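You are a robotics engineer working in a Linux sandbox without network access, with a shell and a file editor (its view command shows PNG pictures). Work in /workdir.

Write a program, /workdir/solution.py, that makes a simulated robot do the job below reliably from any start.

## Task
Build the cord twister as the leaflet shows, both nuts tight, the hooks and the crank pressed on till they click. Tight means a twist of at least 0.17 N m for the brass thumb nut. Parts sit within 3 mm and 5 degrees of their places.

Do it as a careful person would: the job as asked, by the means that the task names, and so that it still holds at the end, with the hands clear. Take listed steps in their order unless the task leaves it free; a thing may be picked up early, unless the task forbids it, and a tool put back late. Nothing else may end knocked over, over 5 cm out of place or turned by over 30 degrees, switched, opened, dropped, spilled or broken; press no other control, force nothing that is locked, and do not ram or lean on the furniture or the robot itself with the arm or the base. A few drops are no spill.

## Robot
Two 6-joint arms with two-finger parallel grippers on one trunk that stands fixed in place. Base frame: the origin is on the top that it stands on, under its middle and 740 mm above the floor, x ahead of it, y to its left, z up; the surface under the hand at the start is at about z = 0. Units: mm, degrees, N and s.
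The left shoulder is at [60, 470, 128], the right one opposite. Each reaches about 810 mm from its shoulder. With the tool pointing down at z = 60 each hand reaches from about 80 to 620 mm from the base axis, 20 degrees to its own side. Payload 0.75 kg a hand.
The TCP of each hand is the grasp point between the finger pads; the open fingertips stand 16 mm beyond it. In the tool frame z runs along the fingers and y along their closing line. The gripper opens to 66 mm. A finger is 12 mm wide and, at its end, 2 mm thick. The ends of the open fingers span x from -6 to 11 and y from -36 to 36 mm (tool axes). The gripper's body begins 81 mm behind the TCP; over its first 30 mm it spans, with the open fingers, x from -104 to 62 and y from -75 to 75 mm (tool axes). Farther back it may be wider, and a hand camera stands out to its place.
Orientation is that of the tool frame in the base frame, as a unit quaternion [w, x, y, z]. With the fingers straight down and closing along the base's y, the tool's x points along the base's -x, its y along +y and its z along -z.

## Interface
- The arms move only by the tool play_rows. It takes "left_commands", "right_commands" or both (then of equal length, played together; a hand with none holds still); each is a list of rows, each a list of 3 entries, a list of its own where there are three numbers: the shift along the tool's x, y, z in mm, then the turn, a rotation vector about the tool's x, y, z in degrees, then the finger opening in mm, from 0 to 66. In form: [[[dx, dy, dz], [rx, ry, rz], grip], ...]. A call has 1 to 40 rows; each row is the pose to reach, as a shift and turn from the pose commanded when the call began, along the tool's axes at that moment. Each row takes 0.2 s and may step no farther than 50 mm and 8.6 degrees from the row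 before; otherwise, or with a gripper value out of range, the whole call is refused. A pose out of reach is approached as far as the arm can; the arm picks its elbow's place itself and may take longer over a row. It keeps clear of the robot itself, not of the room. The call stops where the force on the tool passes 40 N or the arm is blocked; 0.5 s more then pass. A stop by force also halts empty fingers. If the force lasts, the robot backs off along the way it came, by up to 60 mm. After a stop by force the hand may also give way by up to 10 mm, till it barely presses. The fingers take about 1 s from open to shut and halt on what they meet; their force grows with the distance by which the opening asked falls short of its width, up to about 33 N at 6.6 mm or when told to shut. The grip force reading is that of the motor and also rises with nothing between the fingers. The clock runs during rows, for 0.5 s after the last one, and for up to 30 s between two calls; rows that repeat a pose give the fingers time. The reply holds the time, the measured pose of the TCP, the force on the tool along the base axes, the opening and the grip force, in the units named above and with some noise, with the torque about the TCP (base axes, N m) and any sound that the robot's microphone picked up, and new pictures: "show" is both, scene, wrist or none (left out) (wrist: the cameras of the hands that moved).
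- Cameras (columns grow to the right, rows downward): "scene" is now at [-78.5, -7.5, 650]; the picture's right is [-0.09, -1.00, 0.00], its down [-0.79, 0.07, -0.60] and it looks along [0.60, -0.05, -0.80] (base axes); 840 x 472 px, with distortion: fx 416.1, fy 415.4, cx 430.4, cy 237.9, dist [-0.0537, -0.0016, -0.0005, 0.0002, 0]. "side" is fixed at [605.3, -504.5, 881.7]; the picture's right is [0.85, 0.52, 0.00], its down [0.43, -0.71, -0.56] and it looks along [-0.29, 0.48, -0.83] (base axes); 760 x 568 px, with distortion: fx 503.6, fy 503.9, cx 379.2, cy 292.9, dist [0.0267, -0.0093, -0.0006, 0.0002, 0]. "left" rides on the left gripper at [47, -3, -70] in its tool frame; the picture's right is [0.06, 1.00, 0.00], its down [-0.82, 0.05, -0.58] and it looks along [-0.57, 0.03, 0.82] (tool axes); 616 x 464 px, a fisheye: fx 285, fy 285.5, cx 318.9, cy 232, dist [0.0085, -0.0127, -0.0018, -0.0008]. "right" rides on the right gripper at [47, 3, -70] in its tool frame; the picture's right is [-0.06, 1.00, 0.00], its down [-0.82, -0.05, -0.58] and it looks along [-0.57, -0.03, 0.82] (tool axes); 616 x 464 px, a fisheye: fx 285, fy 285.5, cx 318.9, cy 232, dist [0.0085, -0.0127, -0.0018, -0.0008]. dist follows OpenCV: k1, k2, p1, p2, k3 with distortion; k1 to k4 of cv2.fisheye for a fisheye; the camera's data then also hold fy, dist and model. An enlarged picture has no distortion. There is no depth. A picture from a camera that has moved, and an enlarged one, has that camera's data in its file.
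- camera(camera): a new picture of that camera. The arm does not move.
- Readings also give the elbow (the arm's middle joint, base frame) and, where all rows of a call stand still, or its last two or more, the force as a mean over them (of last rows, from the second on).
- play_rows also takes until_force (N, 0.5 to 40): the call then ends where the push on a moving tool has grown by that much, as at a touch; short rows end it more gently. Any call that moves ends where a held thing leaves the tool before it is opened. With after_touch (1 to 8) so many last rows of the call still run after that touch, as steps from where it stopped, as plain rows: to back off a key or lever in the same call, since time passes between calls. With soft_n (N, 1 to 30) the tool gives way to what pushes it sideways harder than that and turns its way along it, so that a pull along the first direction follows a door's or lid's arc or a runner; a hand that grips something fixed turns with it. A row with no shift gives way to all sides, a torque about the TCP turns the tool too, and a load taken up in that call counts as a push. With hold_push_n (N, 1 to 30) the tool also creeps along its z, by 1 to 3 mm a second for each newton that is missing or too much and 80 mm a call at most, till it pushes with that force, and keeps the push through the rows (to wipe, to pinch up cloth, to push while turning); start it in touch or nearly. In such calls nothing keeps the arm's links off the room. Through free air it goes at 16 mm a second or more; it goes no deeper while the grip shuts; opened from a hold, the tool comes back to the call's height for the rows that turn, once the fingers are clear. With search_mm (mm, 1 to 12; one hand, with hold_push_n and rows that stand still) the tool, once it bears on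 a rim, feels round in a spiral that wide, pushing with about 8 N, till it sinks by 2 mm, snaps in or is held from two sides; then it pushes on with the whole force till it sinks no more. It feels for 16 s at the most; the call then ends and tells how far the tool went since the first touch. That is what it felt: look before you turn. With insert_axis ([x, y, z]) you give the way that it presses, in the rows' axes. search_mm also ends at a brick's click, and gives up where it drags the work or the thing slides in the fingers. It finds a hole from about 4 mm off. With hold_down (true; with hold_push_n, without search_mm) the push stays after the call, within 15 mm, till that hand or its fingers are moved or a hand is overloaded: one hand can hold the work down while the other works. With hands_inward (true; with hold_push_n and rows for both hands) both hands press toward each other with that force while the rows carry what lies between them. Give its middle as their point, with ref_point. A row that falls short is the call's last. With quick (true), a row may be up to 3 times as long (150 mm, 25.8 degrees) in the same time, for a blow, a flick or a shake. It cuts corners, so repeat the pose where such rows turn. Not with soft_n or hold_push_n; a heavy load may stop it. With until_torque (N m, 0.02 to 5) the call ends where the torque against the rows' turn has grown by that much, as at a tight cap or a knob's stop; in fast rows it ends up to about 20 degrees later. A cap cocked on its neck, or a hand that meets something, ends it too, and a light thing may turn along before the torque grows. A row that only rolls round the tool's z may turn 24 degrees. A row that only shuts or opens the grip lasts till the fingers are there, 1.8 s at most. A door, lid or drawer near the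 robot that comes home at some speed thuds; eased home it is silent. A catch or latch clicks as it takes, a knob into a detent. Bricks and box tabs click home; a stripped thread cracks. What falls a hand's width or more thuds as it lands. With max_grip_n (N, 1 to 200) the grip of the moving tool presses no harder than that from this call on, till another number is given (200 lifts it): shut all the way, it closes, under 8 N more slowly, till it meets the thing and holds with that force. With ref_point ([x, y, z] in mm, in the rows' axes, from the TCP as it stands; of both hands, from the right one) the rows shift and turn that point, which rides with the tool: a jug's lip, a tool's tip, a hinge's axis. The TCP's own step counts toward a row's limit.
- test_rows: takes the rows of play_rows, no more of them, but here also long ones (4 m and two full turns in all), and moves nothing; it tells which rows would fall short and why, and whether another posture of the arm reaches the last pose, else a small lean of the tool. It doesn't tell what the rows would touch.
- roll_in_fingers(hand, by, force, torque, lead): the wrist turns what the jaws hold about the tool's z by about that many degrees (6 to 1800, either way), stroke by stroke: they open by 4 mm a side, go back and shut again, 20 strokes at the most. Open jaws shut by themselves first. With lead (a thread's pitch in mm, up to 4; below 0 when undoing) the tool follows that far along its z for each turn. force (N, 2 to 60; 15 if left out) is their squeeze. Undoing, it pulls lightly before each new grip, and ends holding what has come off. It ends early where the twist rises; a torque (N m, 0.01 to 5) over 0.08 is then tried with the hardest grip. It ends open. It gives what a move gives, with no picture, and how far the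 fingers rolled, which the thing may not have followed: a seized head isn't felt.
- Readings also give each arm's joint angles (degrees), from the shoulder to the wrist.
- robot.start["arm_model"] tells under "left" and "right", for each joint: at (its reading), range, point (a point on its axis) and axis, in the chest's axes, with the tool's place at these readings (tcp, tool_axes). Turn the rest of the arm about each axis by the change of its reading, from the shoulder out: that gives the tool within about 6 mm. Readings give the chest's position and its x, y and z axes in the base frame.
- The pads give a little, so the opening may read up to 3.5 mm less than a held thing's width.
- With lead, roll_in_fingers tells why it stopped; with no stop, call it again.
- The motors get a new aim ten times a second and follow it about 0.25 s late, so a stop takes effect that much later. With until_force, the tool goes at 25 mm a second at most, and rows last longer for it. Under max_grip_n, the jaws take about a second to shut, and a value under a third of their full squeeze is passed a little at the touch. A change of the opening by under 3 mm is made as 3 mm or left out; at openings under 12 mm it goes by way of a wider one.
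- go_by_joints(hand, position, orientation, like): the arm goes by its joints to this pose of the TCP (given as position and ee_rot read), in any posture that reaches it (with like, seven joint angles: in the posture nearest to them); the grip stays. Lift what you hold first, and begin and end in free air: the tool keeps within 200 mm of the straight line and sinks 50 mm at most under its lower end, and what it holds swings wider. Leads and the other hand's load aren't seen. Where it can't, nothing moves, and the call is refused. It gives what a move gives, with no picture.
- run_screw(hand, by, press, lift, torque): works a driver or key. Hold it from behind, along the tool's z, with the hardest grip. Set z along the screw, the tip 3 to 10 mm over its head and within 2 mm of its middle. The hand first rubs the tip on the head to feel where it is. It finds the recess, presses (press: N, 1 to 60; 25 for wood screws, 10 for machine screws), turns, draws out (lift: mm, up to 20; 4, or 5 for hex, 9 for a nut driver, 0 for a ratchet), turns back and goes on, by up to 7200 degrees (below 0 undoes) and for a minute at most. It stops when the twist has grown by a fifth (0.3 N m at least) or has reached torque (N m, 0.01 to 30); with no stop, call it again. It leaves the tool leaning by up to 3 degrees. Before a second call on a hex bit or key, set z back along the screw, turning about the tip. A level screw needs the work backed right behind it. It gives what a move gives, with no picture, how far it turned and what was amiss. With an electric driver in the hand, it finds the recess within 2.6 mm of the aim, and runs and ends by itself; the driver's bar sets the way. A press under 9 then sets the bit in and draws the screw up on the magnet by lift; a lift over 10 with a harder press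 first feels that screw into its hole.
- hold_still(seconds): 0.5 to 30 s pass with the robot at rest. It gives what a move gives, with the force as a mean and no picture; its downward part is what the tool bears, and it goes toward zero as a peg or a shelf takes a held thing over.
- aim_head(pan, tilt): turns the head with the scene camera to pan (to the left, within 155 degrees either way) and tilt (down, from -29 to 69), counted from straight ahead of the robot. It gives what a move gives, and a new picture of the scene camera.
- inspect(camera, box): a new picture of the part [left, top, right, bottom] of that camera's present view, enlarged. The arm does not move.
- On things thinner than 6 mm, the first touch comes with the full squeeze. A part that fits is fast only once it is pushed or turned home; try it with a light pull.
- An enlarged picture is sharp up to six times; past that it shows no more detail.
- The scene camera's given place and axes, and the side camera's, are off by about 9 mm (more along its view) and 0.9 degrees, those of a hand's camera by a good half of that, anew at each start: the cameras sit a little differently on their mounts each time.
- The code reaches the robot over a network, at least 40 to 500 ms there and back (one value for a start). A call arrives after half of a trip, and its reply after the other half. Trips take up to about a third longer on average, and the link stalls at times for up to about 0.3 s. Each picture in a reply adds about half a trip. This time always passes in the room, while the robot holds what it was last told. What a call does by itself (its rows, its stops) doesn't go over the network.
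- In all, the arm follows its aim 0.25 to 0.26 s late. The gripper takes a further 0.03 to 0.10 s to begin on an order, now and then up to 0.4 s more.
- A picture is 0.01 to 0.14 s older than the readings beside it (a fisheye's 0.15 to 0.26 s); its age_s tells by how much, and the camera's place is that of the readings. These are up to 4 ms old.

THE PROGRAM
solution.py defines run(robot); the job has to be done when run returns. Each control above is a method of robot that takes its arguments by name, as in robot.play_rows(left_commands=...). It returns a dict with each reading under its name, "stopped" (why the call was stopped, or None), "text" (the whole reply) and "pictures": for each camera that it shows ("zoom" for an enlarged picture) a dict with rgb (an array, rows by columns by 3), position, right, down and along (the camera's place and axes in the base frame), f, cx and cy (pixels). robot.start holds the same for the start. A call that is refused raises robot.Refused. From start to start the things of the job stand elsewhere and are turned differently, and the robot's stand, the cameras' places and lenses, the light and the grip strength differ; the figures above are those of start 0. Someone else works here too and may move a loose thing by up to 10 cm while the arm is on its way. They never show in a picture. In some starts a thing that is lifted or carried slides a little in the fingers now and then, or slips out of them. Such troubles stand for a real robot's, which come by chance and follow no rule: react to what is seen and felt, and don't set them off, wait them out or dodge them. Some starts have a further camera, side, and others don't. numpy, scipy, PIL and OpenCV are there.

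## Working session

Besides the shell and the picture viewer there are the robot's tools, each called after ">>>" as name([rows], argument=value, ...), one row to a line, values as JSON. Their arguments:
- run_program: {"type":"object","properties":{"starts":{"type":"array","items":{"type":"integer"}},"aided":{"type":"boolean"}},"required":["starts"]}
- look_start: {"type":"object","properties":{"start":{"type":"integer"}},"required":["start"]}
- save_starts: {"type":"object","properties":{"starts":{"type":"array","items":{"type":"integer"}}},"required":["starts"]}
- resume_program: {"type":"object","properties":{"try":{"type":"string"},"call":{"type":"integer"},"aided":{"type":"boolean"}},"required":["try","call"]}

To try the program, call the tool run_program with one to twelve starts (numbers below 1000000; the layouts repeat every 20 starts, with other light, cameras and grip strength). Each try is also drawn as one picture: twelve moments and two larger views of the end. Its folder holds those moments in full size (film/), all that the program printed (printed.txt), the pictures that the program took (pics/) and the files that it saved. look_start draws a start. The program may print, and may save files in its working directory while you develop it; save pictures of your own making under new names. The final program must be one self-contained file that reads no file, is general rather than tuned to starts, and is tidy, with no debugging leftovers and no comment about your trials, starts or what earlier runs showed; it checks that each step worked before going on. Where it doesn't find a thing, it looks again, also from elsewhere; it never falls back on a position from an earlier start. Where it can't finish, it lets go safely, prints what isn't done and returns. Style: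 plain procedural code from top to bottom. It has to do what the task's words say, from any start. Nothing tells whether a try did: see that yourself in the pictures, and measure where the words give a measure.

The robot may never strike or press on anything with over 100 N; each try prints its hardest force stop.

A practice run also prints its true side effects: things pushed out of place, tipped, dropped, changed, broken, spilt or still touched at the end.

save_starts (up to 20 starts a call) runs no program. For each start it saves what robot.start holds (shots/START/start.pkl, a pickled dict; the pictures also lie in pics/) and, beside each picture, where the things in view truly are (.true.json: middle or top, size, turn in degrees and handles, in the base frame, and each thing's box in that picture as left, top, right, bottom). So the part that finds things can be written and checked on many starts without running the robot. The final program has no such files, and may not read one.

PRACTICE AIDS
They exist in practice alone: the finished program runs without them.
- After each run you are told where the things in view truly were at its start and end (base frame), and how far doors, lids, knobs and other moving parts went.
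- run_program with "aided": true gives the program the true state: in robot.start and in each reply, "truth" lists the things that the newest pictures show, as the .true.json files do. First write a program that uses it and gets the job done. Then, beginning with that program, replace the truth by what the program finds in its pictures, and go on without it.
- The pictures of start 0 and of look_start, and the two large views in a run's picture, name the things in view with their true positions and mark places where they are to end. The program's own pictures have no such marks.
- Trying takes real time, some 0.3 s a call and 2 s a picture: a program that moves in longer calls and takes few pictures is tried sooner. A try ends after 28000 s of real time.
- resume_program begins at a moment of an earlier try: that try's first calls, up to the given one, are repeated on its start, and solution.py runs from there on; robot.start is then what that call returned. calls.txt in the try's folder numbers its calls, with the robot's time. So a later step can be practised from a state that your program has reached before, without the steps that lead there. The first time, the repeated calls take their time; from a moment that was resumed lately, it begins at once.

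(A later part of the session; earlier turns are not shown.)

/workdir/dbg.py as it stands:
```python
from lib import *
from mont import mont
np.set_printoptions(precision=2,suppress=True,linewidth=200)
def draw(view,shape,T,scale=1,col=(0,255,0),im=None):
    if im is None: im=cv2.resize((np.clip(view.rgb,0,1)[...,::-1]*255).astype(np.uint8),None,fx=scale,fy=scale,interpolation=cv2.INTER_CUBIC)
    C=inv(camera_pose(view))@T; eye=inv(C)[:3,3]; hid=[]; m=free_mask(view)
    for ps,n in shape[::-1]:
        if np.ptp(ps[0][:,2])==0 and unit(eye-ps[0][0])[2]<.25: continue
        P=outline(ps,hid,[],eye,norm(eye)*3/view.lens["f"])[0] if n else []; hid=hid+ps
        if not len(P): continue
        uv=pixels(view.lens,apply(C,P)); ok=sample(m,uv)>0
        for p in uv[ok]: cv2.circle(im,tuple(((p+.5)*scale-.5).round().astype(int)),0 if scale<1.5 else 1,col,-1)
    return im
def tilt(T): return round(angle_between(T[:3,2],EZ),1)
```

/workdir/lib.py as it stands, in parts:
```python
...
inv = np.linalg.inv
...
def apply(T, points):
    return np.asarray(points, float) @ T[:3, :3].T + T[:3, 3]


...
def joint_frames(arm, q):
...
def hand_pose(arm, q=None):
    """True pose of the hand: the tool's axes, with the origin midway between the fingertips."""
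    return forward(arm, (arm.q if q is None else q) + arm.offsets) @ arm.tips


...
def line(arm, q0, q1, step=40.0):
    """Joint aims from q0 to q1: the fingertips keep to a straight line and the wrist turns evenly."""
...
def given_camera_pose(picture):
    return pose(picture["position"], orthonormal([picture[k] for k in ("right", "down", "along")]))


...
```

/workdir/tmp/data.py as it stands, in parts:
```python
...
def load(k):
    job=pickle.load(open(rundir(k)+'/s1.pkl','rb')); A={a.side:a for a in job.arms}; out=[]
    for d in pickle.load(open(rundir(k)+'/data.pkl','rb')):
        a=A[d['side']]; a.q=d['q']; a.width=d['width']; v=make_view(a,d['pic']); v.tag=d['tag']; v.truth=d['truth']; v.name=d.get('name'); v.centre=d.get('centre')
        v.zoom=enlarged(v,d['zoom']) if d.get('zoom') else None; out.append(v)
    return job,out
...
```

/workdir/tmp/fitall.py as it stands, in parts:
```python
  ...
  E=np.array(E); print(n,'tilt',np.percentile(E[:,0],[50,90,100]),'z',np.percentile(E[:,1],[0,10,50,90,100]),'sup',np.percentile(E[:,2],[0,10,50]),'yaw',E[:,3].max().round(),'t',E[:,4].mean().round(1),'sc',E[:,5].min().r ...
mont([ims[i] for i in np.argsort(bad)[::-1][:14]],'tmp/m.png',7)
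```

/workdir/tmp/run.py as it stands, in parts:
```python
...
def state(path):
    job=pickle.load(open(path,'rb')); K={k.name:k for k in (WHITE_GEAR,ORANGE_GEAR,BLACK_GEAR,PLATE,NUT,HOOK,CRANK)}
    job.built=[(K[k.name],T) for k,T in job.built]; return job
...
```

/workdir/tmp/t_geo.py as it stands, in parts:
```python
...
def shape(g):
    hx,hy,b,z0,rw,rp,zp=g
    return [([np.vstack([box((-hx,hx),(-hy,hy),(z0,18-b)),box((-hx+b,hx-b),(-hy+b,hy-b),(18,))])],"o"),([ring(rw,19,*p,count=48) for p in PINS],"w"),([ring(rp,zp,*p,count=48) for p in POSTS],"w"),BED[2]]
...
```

```bash
cd /workdir && cat src/60_fasten.py src/70_build.py src/90_main.py; cat dev/log.py dev/trace.py dev/t14.py; cat tmp/run.py
```

```text
# ---------------------------------------------------------------- screwing down and pressing home

PITCH = 1.0
SCREWING_HEIGHT = 45.0
ON_AXIS = np.array([-3.0, 0, -5])
TIGHT = 0.27  # N m as read: the 0.17 that is asked for, the wrist's own friction and a margin


def from_the_top(job, point, yaws, opening):
    """The arm and the hand pose, as upright as the reach allows, that best bring the fingertips to a point."""
    columns, options = obstacles(job), []
    for arm in job.arms:
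        sideways = unit(np.cross(point - arm.points[1], EZ))
        for yaw in yaws:
            for lean in (0, 4, 8, 12, 16, 22):
                H = pose(point, rot(sideways * lean) @ downward(yaw))
                options.append((pose_cost(job, arm, H, opening, columns) + lean / 2 - joints_for(arm, H)[2] / 100, arm, H))
    cost, arm, H = min(options, key=lambda option: option[0])
    return (arm, H) if np.isfinite(cost) else (None, None)


def stroke_span(job, arm, q):
    """The widest span of the last joint in which the fingers stay level and the hand stays clear."""
    columns, spans = obstacles(job), [[]]
    for angle in range(-155, 156, 10):
        H = hand_pose(arm, np.r_[q[:5], angle])
        if abs(H[2, 1]) < 0.15 and clearance(job, H, NUT.opening, columns) > 0:
            spans[-1].append(angle)
        else:
            spans.append([])
    span = max(spans, key=len) or [q[5]]
    return span[0], span[-1]


def centre_on(arm, point):
    """Bring the last joint's axis over a point by the wrist alone. False if the hand has to come anew."""
    def miss(q):
        return (apply(hand_pose(arm, q), ON_AXIS) - point)[:2]

    for _ in range(3):
        if 0.7 < norm(miss(arm.q)) < 4:
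            slopes = np.array([miss(arm.q + step) - miss(arm.q) for step in np.eye(6)[3:5]]).T
            trim = np.linalg.solve(slopes, -miss(arm.q))
            wobble(arm, arm.aim + np.r_[0, 0, 0, 0.75 * trim, 0], WRIST_DITHER, 8)
    return norm(miss(arm.q)) < 1.5 and abs(hand_pose(arm)[2, 3] - SCREWING_HEIGHT) < 3


def wrench(arm):
    """Turn a gripped nut on in small steps. True once it bears the twist, or the pads slip at nearly that."""
    twists = [0.0]
    for _ in range(14):
        if not roll(arm, 2, 2) or abs(arm.width - NUT.width) > 2:
            break
        rest(arm)
        twists.append(arm.reply[arm.side + "_ft_torque"][2])
        if twists[-1] > TIGHT or min(twists[-3:]) > 0.85 * TIGHT:
            return True
    return False


def screw(arm, T, low, high):
    """Turn a nut stroke by stroke till two grips in a row find it tight. Gives its pose, and whether they did."""
    tight = False
    for _ in range(40):
        roll(arm, low - arm.aim[5], 22)
        fit = best_fit(closer(look(arm), NUT, apply(T, NUT.middle)), NUT, [T], pose(NUT.middle), (2.5, 2.5, 1.5, 1, 1, 6))
        if fit.support < 0.5:
            break
        T = flat_pose(*fit.pose[:3, 3], heading(fit.pose[:, 0]))
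        if not centre_on(arm, apply(fit.pose, NUT.grip)):
            break
        close_fingers(arm)
        if abs(arm.width - NUT.width) > 2:
            break
        start, before = arm.q[5], tight
        tight = (before or not roll(arm, high - 15 - arm.aim[5], 7.5, until_torque=0.15)) and wrench(arm)
        T = T @ flat_pose(0, 0, PITCH * (start - arm.q[5]) / 360, start - arm.q[5])
        set_opening(arm, NUT.opening, 2)
        if tight and before:
            return T, True
    return T, False


def tighten(job, T, post):
    """Screw a nut down till it is tight on the plate."""
    for _ in range(10):
        arm, H = from_the_top(job, np.r_[T[:2, 3], SCREWING_HEIGHT], range(0, 360, 15), NUT.opening)
        if arm is None:
            return False
        q = joints_for(arm, H)
        low, high = stroke_span(job, arm, q)
        G = pose(H[:3, 3] - ON_AXIS[2] * EZ, hand_pose(arm, np.r_[q[:5], low])[:3, :3]) @ pose(-ON_AXIS)
        seen, tight = reach_round(job, arm, NUT, T, G, NUT.opening), False
        if seen is not None:
            T, tight = screw(arm, seen, low, high)
            let_go(arm)
        T = recheck(job, arm, NUT, T)
        if T is None or not on_pin(job, NUT, T, post):
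            return False
        if tight and T[2, 3] < PLATE_TOP + 2.5:
            return True
    return False


def press_home(job, kind, T, pin):
    """Push on the top face of a hook or of the crank's hub, a fingertip on each side of its middle, till it clicks."""
    for _ in range(4):
        if any(arm.clicked for arm in job.arms):
            return True
        arm, H = from_the_top(job, apply(T, 24 * EZ), heading(T[:, 0]) + np.array([90, 270]), 18)
        if arm is None:
            return False
        if reach_round(job, arm, kind, T, H, 18) is not None:
            set_opening(arm, 5, 5)
            for force in (10, 16, 22, 27, 30):
                if not arm.clicked:
                    press(arm, force)
            lift(arm, 3)
            let_go(arm)
        T = recheck(job, arm, kind, T)
        if T is None or not on_pin(job, kind, T, pin):
            return False
    return any(arm.clicked for arm in job.arms)


# ---------------------------------------------------------------- building

def seats_for(job, kind, pin):
    """The poses that a part may take on its pin, in the bed's frame; a gear's teeth fall between its neighbours'."""
    if kind.seat == WASHER_TOP:
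        turns = np.arange(0, 360, kind.period) + (15 if kind is WHITE_GEAR else 0)
    else:
        turns = [0] if kind is PLATE else range(0, 360, 15)
    return [flat_pose(*pin, kind.seat, turn) for turn in turns]


def on_pin(job, kind, T, pin):
    """Whether a part at T sits on its pin, as far down as it goes without force."""
    local = inv(job.bed) @ T
    highest = kind.entry - 2 if kind.seat > POST_TOP else kind.seat + 4.5
    return (norm(local[:2, 3] - pin) < 3.5 and local[2, 3] < highest and angle_between(local[:3, 2], EZ) < 10
            and (kind is not PLATE or abs(heading(local[:, 0])) < 3))


def bring(job, kind, pin, hint):
    """Get a part onto its pin, whatever happens to it on the way. Gives its pose there, or None."""
    seats, arm = seats_for(job, kind, pin), job.arms[kind.seat > WASHER_TOP]
    T, failed = None, []
    for _ in range(10):
        if T is None:
            T = find(job, kind, arm, hint)
        if T is None or on_pin(job, kind, T, pin):
            return T
        targets = [job.bed @ seat for seat in seats]
        plan = plan_move(job, kind, T, targets, failed)
        if plan.cost > 20 + 5 * len(failed):
            plan = plan_relay(job, kind, T, targets, failed) or plan
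        if not np.isfinite(plan.cost):
            return None
        arm, hint = plan.arm, T[:3, 3]
        if not pick(job, arm, kind, T, plan.grasp):
            T = None
            failed.append(plan.grasp)
            continue
        failed = []
        if plan.targets is not targets:
            lay_down(job, arm, plan.targets)
        elif not put_on(job, arm, seats) and holding(arm):
            lay_down(job, arm, [T])
        T, placed = carried(arm), holding(arm)
        hint = T[:3, 3]
        let_go(arm)
        T = recheck(job, arm, kind, T) if placed else None


def install(job, kind, pin):
    """One part, from finding it to its last turn or click."""
    hint = None
    for _ in range(3):
        for arm in job.arms:
            arm.clicked = False
        T = bring(job, kind, pin, hint)
        if T is None:
            return False
        hint = T[:3, 3]
        if tighten(job, T, pin) if kind is NUT else kind.seat != CLICKED or press_home(job, kind, T, pin):
            turn = heading((inv(job.bed) @ T)[:, 0]) if kind is CRANK else 0
            job.built.append((kind, flat_pose(*pin, PLATE_TOP if kind is NUT else kind.seat, turn)))
            return True
    return False


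LEAFLET = [(kind, pin) for kind, pins in ((WHITE_GEAR, WHITE_PINS), (ORANGE_GEAR, HOOK_PINS), (BLACK_GEAR, [CRANK_PIN]),
                                          (PLATE, [(0, 0)]), (NUT, POSTS), (HOOK, HOOK_PINS), (CRANK, [CRANK_PIN]))
           for pin in pins]


def withdraw(job):
    """Put down whatever is still held and draw both hands back from the work."""
    for arm in job.arms:
        if holding(arm):
            spot = free_spot(job, arm)
            lay_down(job, arm, [pose(spot, rot(EZ * way) @ carried(arm)[:3, :3]) for way in range(0, 360, 30)])
        if arm.opening < 10:
            let_go(arm)
    for arm in job.arms:
        park(job, arm)


def run(robot):
    job = SimpleNamespace(arms=[make_arm(robot, side) for side in ("left", "right")],
                          sightings=[], beds=[], bed=None, built=[], depth=470.0)
    try:
        if calibrate(job):
            for kind, pin in LEAFLET:
                if not install(job, kind, pin):
                    break
        else:
            print("The cord twister's bed was not found.")
    except robot.Refused as refusal:
        print("The robot refused a call:", refusal)
    withdraw(job)
    undone = [kind.name for kind, _ in LEAFLET[len(job.built):]]
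    print("Not done: " + ", ".join(undone) if undone else "The cord twister is built.")

# ---- development harness
import pickle as _pickle, sys as _sys, traceback as _tb
np.set_printoptions(precision=1, suppress=True, linewidth=200)
class Logger:
    def __init__(s, robot):
        s._r = robot; s.start = robot.start; s.Refused = robot.Refused; s.log = [("start", {}, robot.start)]; s.n = 0; s.truth = robot.start.get("truth")
    def __getattr__(s, name):
        f = getattr(s._r, name)
        def call(**k):
            r = f(**k); s.n += 1; s.log.append((name, k, r))
            if r.get("truth"): s.truth = r["truth"]
            return r
        return call
    def save(s):
        _pickle.dump(s.log, open("log.pkl", "wb"))
def run(robot):
    robot = Logger(robot)
    try: main(robot)
    except Exception: print(_tb.format_exc()[-700:]); say(_tb.format_exc())
    robot.save()
def thing(robot,name,k=0): return [t for t in robot.start["truth"] if name in t["name"]][k]
def txt(arm): return arm.reply["text"].split("time_s")[0].strip()[:400]
def save_state(job,name):
    r=job.arms[0].robot
    for a in job.arms: a.robot=None
    _pickle.dump(job,open(name,"wb"))
    for a in job.arms: a.robot=r
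    say("STATE",name,"at call",r.n)
def load_state(robot,path):
    job=_pickle.load(open(path,"rb"))
    for a in job.arms: a.robot=robot
    return job
def zoom_at(arm,view,p,size=40):
    c=apply(inv(camera_pose(view)),p); uv=pixels(view.lens,c); h=max(52,size/2/norm(c)*285)
    b=[int(max(uv[0]-h,0)),int(max(uv[1]-h,0)),int(min(uv[0]+h,615)),int(min(uv[1]+h,463))]
    return arm.robot.inspect(camera=arm.side,box=b)["pictures"]["zoom"]
def P(arm,label,H=None):
    h=hand_pose(arm); print(label,"z%.1f"%h[2,3],"" if H is None else "d%s"%(h[:3,3]-H[:3,3]),"F",arm.force,"w",arm.width,txt(arm))
def near(robot,name,p):
    t=min((t for t in robot.truth if name in t["name"]),key=lambda t:norm(np.array(t["centre"][:2])-p[:2])); return t["centre"],t["yaw"],t["tilt"]
def lying(p,yaw,roll,c): return pose(p,rot(EZ*yaw)@rot(EY*90)@rot(EZ*roll))@pose(-np.array(c))
def snd(arm):
    t=arm.reply["text"]; return [l for l in t.split("\n") if not l.startswith(("left_","right_","chest","head","time_s"))]

# ---- tracing
import time as _time
_R=[None]; _depth=[0]
def say(*a):
    with open("trace.txt","a") as f: print("[%d %.0f]"%(_R[0].n,_time.time()-_T0)+" "*_depth[0],*a,file=f)
_T0=_time.time()
def fmt(T): return "None" if T is None else "%s t%.0f h%.0f"%(T[:3,3],angle_between(T[:3,2],EZ),heading(T[:,0]) if T[2,2]>.7 else heading(T[:,2]))
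C0={"white gear":((0,0,6),"white"),"orange gear":((0,0,17),"orange"),"black gear":((0,0,17),"black gear"),"thumb nut":((0,0,7),"nut"),"hook":((0,0,19.3),"red hook"),"crank":((14,0,20),"crank"),"cover plate":((4,0,3),"plate")}
def terr(kind,T):
    r=_R[0]
    if T is None or not r.truth: return ""
    c=apply(T,C0[kind.name][0]); ts=[t for t in r.truth if C0[kind.name][1] in t["name"]]
    if not ts: return "true: unseen"
    t=min(ts,key=lambda t:norm(np.array(t["centre"])-c))
    return "| err %s true t%s y%s"%(c-np.array(t["centre"]),t["tilt"],t["yaw"])
def traced(name,show):
    f=globals()[name]
    def g(*a,**k):
        _depth[0]+=1
        try: r=f(*a,**k)
        finally: _depth[0]-=1
        s=show(r,*a,**k)
        if s is not None: say(name,s)
        return r
    globals()[name]=g
_last={}; _seen={}
_bf=best_fit
def best_fit(*a,**k):
    _last["fit"]=_bf(*a,**k); _last.setdefault("fits",[]).append(_last["fit"]); return _last["fit"]
_tk=track
def track(*a,**k):
    _last["track"]=_tk(*a,**k); return _last["track"]
def sc(f): return "s%.2f n%d"%(f.support,f.count)
_fp=fit_part
def fit_part(job,v,kind,*g):
    _last["fits"]=[]; r=_fp(job,v,kind,*g); f=max(_last["fits"],key=lambda f:f.score)
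    say("fit_part %s %s %s %s"%(kind.name,sc(f),fmt(f.pose),terr(kind,f.pose))); return r
traced("find",lambda r,job,kind,*a:"%s %s"%(kind.name,fmt(r)))
def pl(r): return "none" if r is None or not np.isfinite(r.cost) else "%.1f %s yaw%.0f pitch%.0f q%s"%(r.cost,r.arm.side,heading(r.grasp[:,1])+90,-np.degrees(np.arcsin(r.grasp[2,0])),joints_for(r.arm,r.grasp).round())
traced("plan_move",lambda r,*a:pl(r) if _depth[0]<=1 else None)
traced("plan_relay",lambda r,*a:pl(r))
traced("reach_round",lambda r,job,arm,kind,T,G,o:"%s moved %s grip-in-hand %s F%s"%(sc(_last["track"]),None if r is None else apply(r,kind.grip)-apply(T,kind.grip),None if r is None else apply(inv(hand_pose(arm))@r,kind.grip),arm.force))
traced("pick",lambda r,job,arm,*a:"%s w%.1f"%(r,arm.width))
_sl=sight_load
def sight_load(arm,view):
    b=arm.load.held; _sl(arm,view); k=arm.load.kind
    say("load",sc(_last["fit"]),apply(arm.load.held,k.grip),"turn",rotvec(arm.load.held[:3,:3]@b[:3,:3].T),fmt(carried(arm)),terr(k,carried(arm)))
_fb=follow_bed
def follow_bed(job,view,blockers=()):
    b=job.bed; r=_fb(job,view,blockers); f=_last["track"]
    d=untwist(inv(b)@f.pose)
    if f.support<.85 or f.count<100 or norm(d[:2])>1.2: say("bed",sc(f),d)
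    return r
traced("press",lambda r,arm,force,*a,**k:"%s %s F%s %s"%(force,fmt(carried(arm)) if arm.load else hand_pose(arm)[:3,3],arm.force,txt(arm)))
traced("lower",lambda r,arm,h,*a:"%s off %.1f"%(r,hand_pose(arm)[2,3]-h) if arm.load or not r else None)
_pl=play
def play(arm,aims,**o):
    r=_pl(arm,aims,**o)
    if len(aims) and not o and np.abs(arm.aim-aims[-1]).max()>.01: say("   >> cut short",arm.side,arm.q.round(),(arm.q-aims[-1]).round(1))
    return r
_lk=look
def look(arm):
    v=_lk(arm)
    if np.abs(arm.q-arm.aim).max()>1.8: say("   >> lag",arm.side,arm.q.round(),(arm.q-arm.aim).round(1))
    return v
def tnut(p):
    ts=[t for t in _R[0].truth or [] if "nut" in t["name"]]
    return ts and (lambda t:(t["centre"],t["yaw"],t["tilt"]))(min(ts,key=lambda t:norm(np.array(t["centre"][:2])-p[:2])))
traced("roll",lambda r,arm,a,step,**o:"%s q6 %.0f z%.1f w%.1f tq %s"%(r,arm.q[5],hand_pose(arm)[2,3],arm.width,arm.reply[arm.side+"_ft_torque"][2]) if o else None)
traced("tighten",lambda r,job,T,post:"==== %s %s"%(r,tnut(T[:3,3])))
traced("press_home",lambda r,job,kind,*a:"==== %s"%r)
traced("from_the_top",lambda r,*a:r[0] and "%s lean %.0f %s"%(r[0].side,angle_between(r[1][:3,2],-EZ),joints_for(*r).round()))
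traced("centre_on",lambda r,arm,p:"%s %s nut z%.1f in-hand %s z%.1f"%(r,sc(_last["fit"]),p[2]-9,apply(inv(hand_pose(arm)),p)-ON_AXIS,hand_pose(arm)[2,3]))
_rs=rest
def rest(arm):
    _rs(arm); _last.setdefault("tq",[]).append(arm.reply[arm.side+"_ft_torque"][2])
_wr=wrench
def wrench(arm):
    _last["tq"]=[]; r=_wr(arm); say("wrench",r,_last["tq"],"w",arm.width,tnut(hand_pose(arm)[:3,3])); return r
traced("stroke_span",lambda r,*a:r)
traced("put_on",lambda r,*a:r)
traced("seek_bed",lambda r,*a:r)
traced("bring",lambda r,job,kind,pin,hint:"==== %s %s"%(kind.name,None if r is None else fmt(inv(job.bed)@r)))
class Logger(Logger):
    def __init__(s,robot): super().__init__(robot); _R[0]=s
    def __getattr__(s,name):
        f=getattr(s._r,name)
        def call(**k):
            r=f(**k); s.n+=1
            if r.get("truth"):
                s.truth=r["truth"]
                for t in s.truth:
                    if t["name"].endswith(("bed","board","leaflet")):
                        key=(t["name"],t["centre"][1]>0 and "board" in t["name"]); now=np.r_[t["centre"][:2],t["yaw"]*2]; was=_seen.setdefault(key,now)
                        if norm(now-was)>2.5: say("!! MOVED",t["name"],now-was); _seen[key]=now
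            odd=[l for l in r["text"].split("\n") if l and not l.startswith(("left_","right_","chest","head","time_s","left joints","right joints","stops so far"))] if name not in("camera","inspect") else []
            if odd: say("   >>",name," / ".join(odd)[:260])
            return r
        return call
    def save(s): pass
def new_job(robot):
    return SimpleNamespace(arms=[make_arm(robot,s) for s in ("left","right")],sightings=[],beds=[],bed=None,built=[],depth=470.0)
KINDS={k.name:k for k in (WHITE_GEAR,ORANGE_GEAR,BLACK_GEAR,PLATE,NUT,HOOK,CRANK)}
_ls=load_state
def load_state(robot,path):
    job=_ls(robot,path)
    for a in job.arms:
        if not hasattr(a,"senses"):
            a.senses=np.r_[np.ones(5),np.sign(a.axes[5]@a.home[:3,2])]; a.axes=a.axes*a.senses[:,None]
            a.q=a.q*a.senses; a.aim=a.aim*a.senses; a.offsets=a.offsets*a.senses
            for s in job.sightings:
                if s.arm is a: s.q=s.q*a.senses
    job.built=[(KINDS[k.name],T) for k,T in job.built]; return job
STATE=None
def main(robot):
    if STATE: job=load_state(robot,STATE)
    else:
        job=new_job(robot)
        ok=calibrate(job); say("cal",ok,len(job.sightings),len(job.beds),untwist(job.bed)[[0,1,5]]); save_state(job,"s0.pkl")
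    for a in job.arms: a.clicked=False
    for i,(kind,pin) in enumerate(LEAFLET):
        if i<len(job.built): continue
        if not install(job,kind,pin): print("FAILED at",i,kind.name); break
        save_state(job,"s%d.pkl"%(i+1))
    for a in job.arms: park(job,a)
from dbg import *
import pickle,json,glob,os
def state(path):
    job=pickle.load(open(path,'rb')); K={k.name:k for k in (WHITE_GEAR,ORANGE_GEAR,BLACK_GEAR,PLATE,NUT,HOOK,CRANK)}
    job.built=[(K[k.name],T) for k,T in job.built]; return job
def files(run):
    fs=sorted((f for f in glob.glob(f'runs/{run}/pics/*.png') if int(os.path.basename(f).split('_')[0])>0),key=lambda f:int(os.path.basename(f).split('_')[0]))
    calls=[int(l.split()[0]) for l in open(f'runs/{run}/calls.txt') if l.split()[-1] in('camera','inspect')]
    return dict(zip(calls[::-1],fs[::-1]))
def pic(job,run,n,width=66):
    F=files(run); n=max(k for k in F if k<=n); f=F[n]; side=os.path.basename(f)[:-4].split('_')[1]
    p=json.load(open(f[:-4]+'.json')); p['rgb']=cv2.imread(f)[...,::-1]
    if side=='zoom': return enlarged(pic(job,run,n-1,width),p)
    a={a.side:a for a in job.arms}[side]; a.q=inverse(a,given_camera_pose(p)@inv(a.given_mount)); a.width=width
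    return make_view(a,p)
```

```bash
cd /workdir && ls runs | tail -15; ls runs/032_start11 runs/032_start11/film; grep -n "leant" runs/032_start*/trace.txt | cut -c1-400
```

```text
027_start0
028_start0
029_start0
030_start0
031_start0
032_start1
032_start10
032_start11
032_start2
032_start4
032_start5
032_start6
032_start7
032_start8
032_start9
runs/032_start11:
calls.txt
film
film.png
pics
printed.txt
s0.pkl
s1.pkl
s10.pkl
s11.pkl
s12.pkl
s2.pkl
s3.pkl
s4.pkl
s5.pkl
s6.pkl
s7.pkl
s8.pkl
s9.pkl
solution.py
trace.txt

runs/032_start11/film:
00_0s.png
01_53s.png
02_137s.png
03_225s.png
04_348s.png
05_664s.png
06_822s.png
07_1140s.png
08_1404s.png
09_1734s.png
10_2372s.png
11_2504s.png
runs/032_start11/trace.txt:1:[47 68]    >> play_rows the right upper arm leant on something, up to 8 N
runs/032_start11/trace.txt:276:[965 2116]      >> play_rows the right upper arm leant on something, up to 23 N / stops so far: 1 / stopped in row 9 (right hand): the arm was blocked (upper arm on something outside); the commanded pose is now the measured one
runs/032_start11/trace.txt:278:[966 2117]      >> play_rows the right upper arm leant on something, up to 15 N / stops so far: 1
```

```bash
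cd /workdir && python3 - <<'E'
import pickle,numpy as np
np.set_printoptions(precision=0,suppress=True)
for i in range(20):
    s=pickle.load(open(f'shots/{i}/start.pkl','rb'))
    p=s['pictures']
    print(i,'scene',np.array(p['scene']['position']),np.round(p['scene']['along'],2).tolist(),'side',np.array(p['side']['position']) if 'side' in p else None, s.get('head pan, tilt'), np.array(s['chest position']), np.array(s['arm_model']['left']['point'][1]))
print(s.keys()); print(s['text'])
E
```

```text
0 scene [-78.  -8. 650.] [0.6, -0.05, -0.8] side [ 605. -504.  882.] [-5.2, 52.9] [  0.   0. 128.] [ 60. 470.   0.]
1 scene [544. 825. 685.] [-0.27, -0.67, -0.69] side [  -8.  302. 1036.] None [  0.   0. 128.] [ 60. 470.   0.]
2 scene [-220. 1215. 1246.] [0.29, -0.66, -0.69] side [-242.  531.  767.] None [ -0.   0. 128.] [ 60. 470.   0.]
3 scene [ 174.  785. 1192.] [0.07, -0.54, -0.84] side [-134. -125. 1396.] None [ -0.   0. 128.] [ 60. 470.   0.]
4 scene [  27. -571.  864.] [0.3, 0.56, -0.78] side [-222.  589.  681.] None [  0.   0. 128.] [ 60. 470.   0.]
5 scene [-860. 1438. 1334.] [0.54, -0.64, -0.54] side [-192.  612.  675.] None [  0.   0. 128.] [ 60. 470.   0.]
6 scene [613. 961. 982.] [-0.28, -0.65, -0.7] side [  72.  -46. 1070.] None [ -0.  -0. 128.] [ 60. 470.   0.]
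7 scene [-452.  858. 1471.] [0.41, -0.46, -0.79] side [506. 499. 940.] None [  0.   0. 128.] [ 60. 470.   0.]
8 scene [-256. 1139. 1309.] [0.3, -0.64, -0.7] side [-552.  764.  825.] None [ -0.   0. 128.] [ 60. 470.   0.]
9 scene [  64. -540.  912.] [0.19, 0.51, -0.84] side [-168.  803. 1019.] None [  0.   0. 128.] [ 60. 470.   0.]
10 scene [-212.  887.  992.] [0.36, -0.65, -0.67] side [488. 769. 651.] None [ -0.   0. 128.] [ 60. 470.   0.]
11 scene [ -99.  835. 1168.] [0.33, -0.51, -0.79] side [ 588. -422.  900.] None [  0.   0. 128.] [ 60. 470.   0.]
12 scene [547. 518. 934.] [-0.29, -0.41, -0.86] side [-593. 1065. 1153.] None [ -0.  -0. 128.] [ 60. 470.   0.]
13 scene [ 504.  850. 1167.] [-0.15, -0.56, -0.82] side [-256.  980. 1473.] None [ -0.   0. 128.] [ 60. 470.   0.]
14 scene [-265. -488.  790.] [0.52, 0.48, -0.71] side [526. 630. 790.] None [ -0.  -0. 128.] [ 60. 470.   0.]
15 scene [103. 671. 829.] [0.24, -0.59, -0.77] side [ -51.  -76. 1036.] None [ -0.   0. 128.] [ 60. 470.   0.]
16 scene [211. 904. 621.] [0.01, -0.8, -0.6] side [-251.  175. 1350.] None [  0.   0. 128.] [ 60. 470.   0.]
17 scene [-329. -568.  686.] [0.63, 0.51, -0.58] side [-494.  781.  872.] None [  0.  -0. 128.] [ 60. 470.   0.]
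18 scene [-314. -562.  701.] [0.6, 0.54, -0.59] side [-199. -137. 1395.] None [  0.   0. 128.] [ 60. 470.   0.]
19 scene [ -94.  886. 1085.] [0.34, -0.6, -0.73] side [ 610.  921. 1085.] None [  0.   0. 128.] [ 60. 470.   0.]
dict_keys(['stopped', 'text', 'time_s', 'left_position', 'left_ee_rot', 'left_ft_force', 'left_ft_torque', 'left_grip_width', 'left_grasp_force', 'left_joint angles', 'left_elbow', 'right_position', 'right_ee_rot', 'right_ft_force', 'right_ft_torque', 'right_grip_width', 'right_grasp_force', 'right_joint angles', 'right_elbow', 'chest position', 'chest axes', 'pictures', 'arm_model'])
time_s: 0.0
left_position: [442.4, 380.1, 214.9]
left_ee_rot: [-0.008, 0.0, 1.0, 0.003]
left_ft_force: [-0.6, 0.4, -1.0]
left_ft_torque: [0.02, 0.0, -0.01]
left_grip_width: 65.9
left_grasp_force: 0.0
left_joint angles: [13.3, 7.2, 0.0, 83.5, -0.1, 90.3, 13.2]
left_elbow: [153.9, 448.0, 418.1]
right_position: [284.4, -46.8, 245.1]
right_ee_rot: [-0.004, -0.003, 1.0, -0.008]
right_ft_force: [0.9, -0.2, -0.5]
right_ft_torque: [-0.01, 0.01, 0.0]
right_grip_width: 65.9
right_grasp_force: 0.0
right_joint angles: [62.0, 28.0, 0.0, 46.6, 0.1, 106.5, 61.7]
right_elbow: [151.1, -298.9, 365.0]
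chest position: [0.0, 0.1, 128.0]
chest axes: [[1.0, 0.0004, 0.0], [-0.0004, 1.0, 0.0], [0.0, 0.0, 1.0]]
```

```bash
cd /workdir && python3 - <<'E'
import cv2,numpy as np
ims=[]
for i in range(20):
    import glob
    f=sorted(glob.glob(f'shots/{i}/pics/*scene.png'))[0]
    im=cv2.imread(f); im=cv2.resize(im,(400,int(400*im.shape[0]/im.shape[1])),interpolation=cv2.INTER_AREA)
    c=np.zeros((300,400,3),np.uint8); c[:min(300,im.shape[0])]=im[:300]
    cv2.putText(c,str(i),(5,20),0,0.7,(0,0,255),2); ims.append(c)
cv2.imwrite('tmp/m.png',np.vstack([np.hstack(ims[k:k+4]) for k in range(0,20,4)]))
E
```

```text
(no output)
```

View /workdir/tmp/m.png

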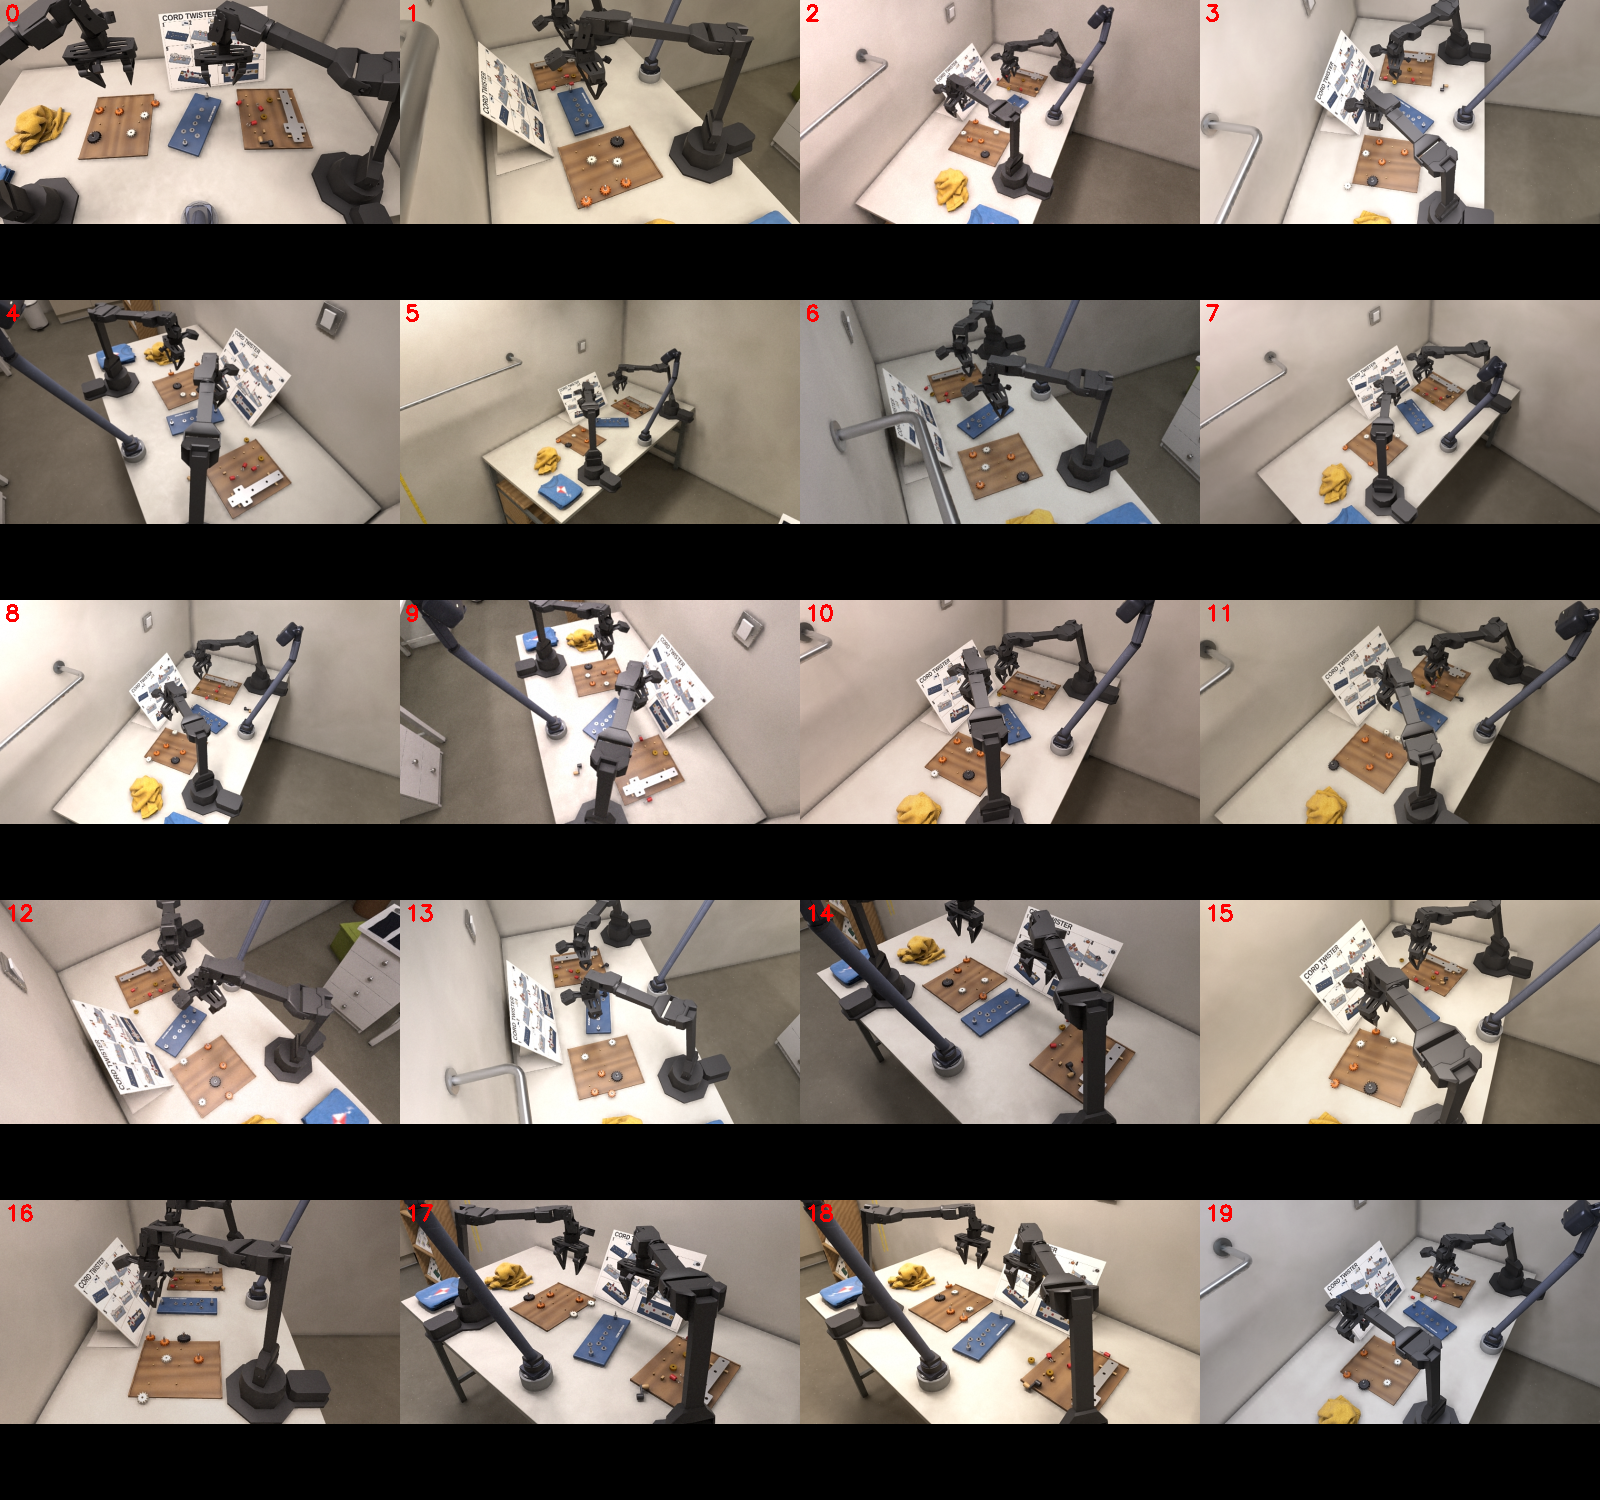

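```bash
cd /workdir && sed -n '1,4p;268,284p' runs/032_start11/trace.txt | cut -c1-330; sed -n '42,50p;958,970p' runs/032_start11/calls.txt; cat runs/032_start11/printed.txt | head -30; python3 -c "
import json,glob
f=sorted(glob.glob('shots/11/pics/*scene.true.json'))[0]
for t in json.load(open(f)) if isinstance(json.load(open(f)),list) else json.load(open(f)).values(): print(t)
" | cut -c1-260
```

```text
[47 68]    >> play_rows the right upper arm leant on something, up to 8 N
[72 104] cal True 17 1 [325.   60.2 174.5]
[72 104] STATE s0.pkl at call 72
[80 113]   fit_part white gear s0.95 n220 [329.1 248.4   4.6] t12 h-2 | err [4.1 4.1 0.5] true t12 y-3.0
[934 2038]  from_the_top left lean 0 [55. 31. 73.  3. 76. -1.]
[949 2068]  reach_round s0.86 n163 moved [0.1 1.7 0.3] grip-in-hand [-1.1  0.3 12.6] F[-4.1  6.1 -3. ]
[951 2081]  press 10 [341.4  60.2  63.8] F[-0.5  0.5 12.4] 
[952 2090]      >> play_rows heard: snap
[952 2090]  press 16 [341.9  60.4  62.9] F[ 1.7 -1.7 18.5] 
[959 2107]  fit_part hook s0.83 n129 [339.1  64.4  41.5] t1 h32 | err [6.  4.6 0.8] true t0 y126.0
[959 2107] press_home ==== True
[959 2107] STATE s12.pkl at call 959
[965 2116]      >> play_rows the right upper arm leant on something, up to 23 N / stops so far: 1 / stopped in row 9 (right hand): the arm was blocked (upper arm on something outside); the commanded pose is now the measured one
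[965 2116]      >> cut short right [ 65. -21. 105.  -2.  98.  66.] [-15.3  -0.3   1.7   0.3  -1.2 -13.3]
[966 2117]      >> play_rows the right upper arm leant on something, up to 15 N / stops so far: 1
[967 2118]      >> hold_still stops so far: 1
[969 2122]      >> play_rows stops so far: 1
[970 2123]      >> hold_still stops so far: 1
[972 2127]   fit_part crank s0.75 n100 [ 186.8 -118.8    8.5] t87 h-79 | err [5.3 3.2 0.4] true t89 y10.0
[972 2127]  find crank [ 186.8 -118.8    8.5] t87 h-79
[972 2127]  plan_move 10.1 right yaw-79 pitch38 q[  48.    7.  137.   68.   33. -115.]
42 83.8 s play_rows
43 89.0 s play_rows
44 90.2 s hold_still
45 90.4 s camera
46 96.1 s play_rows
47 100.8 s play_rows
48 102.3 s play_rows
49 106.5 s play_rows
50 108.1 s play_rows
958 1944.8 s camera
959 1945.2 s inspect
960 1951.0 s play_rows
961 1952.4 s play_rows
962 1954.7 s play_rows
963 1955.9 s hold_still
964 1956.1 s camera
965 1958.8 s play_rows
966 1960.5 s play_rows
967 1961.7 s hold_still
968 1962.0 s camera
969 1966.3 s play_rows
970 1967.5 s hold_still
FAILED at 12 crank
0.0
[{'name': 'cord twister bed', 'centre': [319.0, 57.0, 26.0], 'size': [260.0, 116.0, 52.0], 'yaw': 174.0, 'tilt': 0, 'foot_top_z': [0.0, 52.0], 'box': [404, 204, 521, 279]}, {'name': 'plain white gear', 'centre': [387.0, 244.0, 10.0], 'size': [34.0, 34.0, 12.0]
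```

View /workdir/runs/032_start11/film.png

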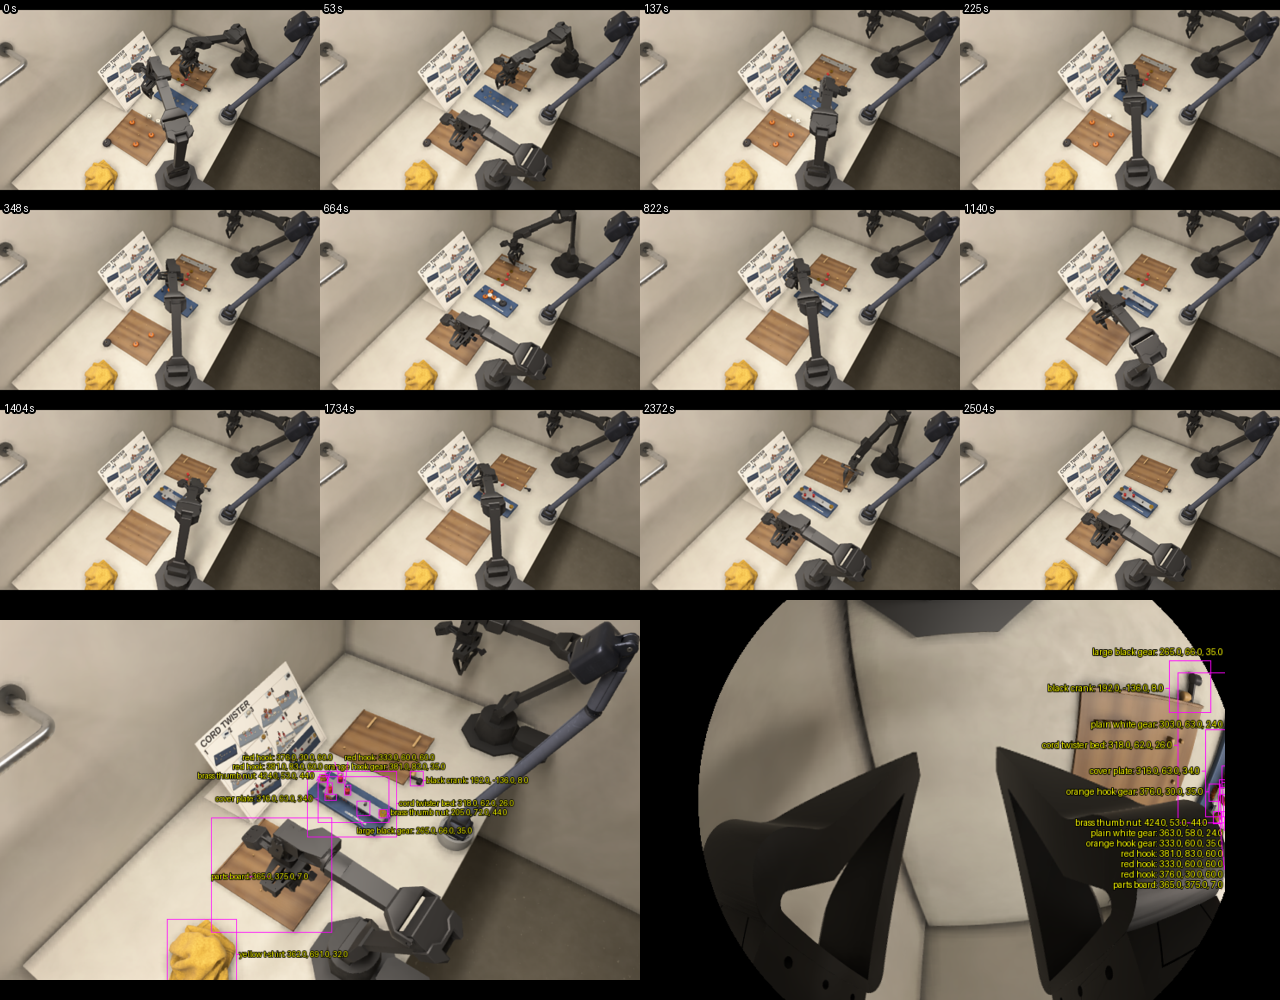

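```bash
cd /workdir && cat > tmp/elb.py <<'E'
from run import *
job=state('runs/032_start11/s12.pkl'); a=job.arms[1]
for q in ([65,-21,105,-2,98,66],[80,-21,103,0,98,66],[0,0,90,0,90,0],[0,-21,90,0,90,0]):
    fr=joint_frames(a,np.array(q,float)); print(q,apply(fr[1],a.points[2]),apply(fr[3],a.points[4]),hand_pose(a,np.array(q,float))[:3,3])
print(a.points)
import json
for i in range(20):
    f=sorted(glob.glob(f'shots/{i}/pics/*scene.true.json'))[0]; d=json.load(open(f))
    if i==0: print(d.keys())
    ts=[v for v in d.values() if isinstance(v,list)][0]
    print(i,[(t['name'],t['centre'],t['size']) for t in ts if not any(k in t['name'] for k in('gear','hook','nut','crank','plate','bed','board','leaflet'))])
E
./py tmp/elb.py | cut -c1-420
```

```text
[65, -21, 105, -2, 98, 66] [  38.23 -516.98  429.5 ] [ 164.25 -246.61  460.82] [ 161.39 -247.98  247.35]
[80, -21, 103, 0, 98, 66] [  51.16 -521.06  429.5 ] [ 102.69 -228.55  471.22] [  94.38 -221.93  258.12]
[0, 0, 90, 0, 90, 0] [ 119.75 -469.89  428.1 ] [ 419.68 -469.85  428.07] [ 422.77 -465.39  214.84]
[0, -21, 90, 0, 90, 0] [   8.25 -469.88  429.5 ] [ 288.27 -469.84  536.96] [ 367.58 -464.51  338.96]
[[  60.2  -469.9    80.  ]
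 [  60.2  -469.9   128.  ]
 [ 119.75 -469.89  428.1 ]
 [ 119.83 -469.89  628.02]
 [ 119.77 -469.83  728.03]
 [ 119.78 -469.92  832.75]]
dict_keys(['time_s', 'things'])
0 []
1 []
2 []
3 []
4 []
5 []
6 []
7 []
8 []
9 []
10 []
11 []
12 []
13 []
14 []
15 []
16 []
17 []
18 []Traceback (most recent call last):
  File "/workdir/tmp/elb.py", line 11, in <module>
    print(i,[(t['name'],t['centre'],t['size']) for t in ts if not any(k in t['name'] for k in('gear','hook','nut','crank','plate','bed','board','leaflet'))])
                                    ~^^^^^^^^
KeyError: 'size'
```

```bash
cd /workdir && cat > tmp/rect.py <<'E'
from run import *
ims=[]
for i in range(20):
    s=pickle.load(open(f'shots/{i}/start.pkl','rb')); best=None
    outs=[]
    for cam in ('scene','side'):
        p=s['pictures'][cam]; T=given_camera_pose(p)
        xs,ys=np.meshgrid(np.arange(900,-300,-5.),np.arange(1000,-1000,-5.),indexing='ij')
        P=apply(inv(T),np.stack([xs,ys,0*xs],-1)); 
        xy=P[...,:2]/np.maximum(P[...,2:],1); r2=(xy**2).sum(-1,keepdims=True); d=p.get('dist',[0]*5)
        xy=xy*(1+d[0]*r2+d[1]*r2**2)
        uv=(xy*[p['f'],p.get('fy',p['f'])]+[p['cx'],p['cy']]).astype(np.float32)
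        o=cv2.remap(p['rgb'][...,::-1].copy(),uv[...,0],uv[...,1],cv2.INTER_LINEAR); o[(r2[...,0]>2)|(P[...,2]<1)]=0
        outs.append(o)
    # choose the camera that stands on the left
    o=outs[0] if s['pictures']['scene']['position'][1]>0 else outs[1]
    o=o.copy()
    for y in (-570,-600,-700,-800): cv2.line(o,((1000-y)//5,0),((1000-y)//5,25),(0,0,255),1)
    for x in (700,800): cv2.line(o,(0,(900-x)//5),(25,(900-x)//5),(0,0,255),1)
    cv2.putText(o,str(i),(5,230),0,0.7,(0,0,255),2); ims.append(o)
cv2.imwrite('tmp/m.png',np.vstack([np.hstack(ims[k:k+4]) for k in range(0,20,4)]))
E
./py tmp/rect.py
```

```text
(no output)
```

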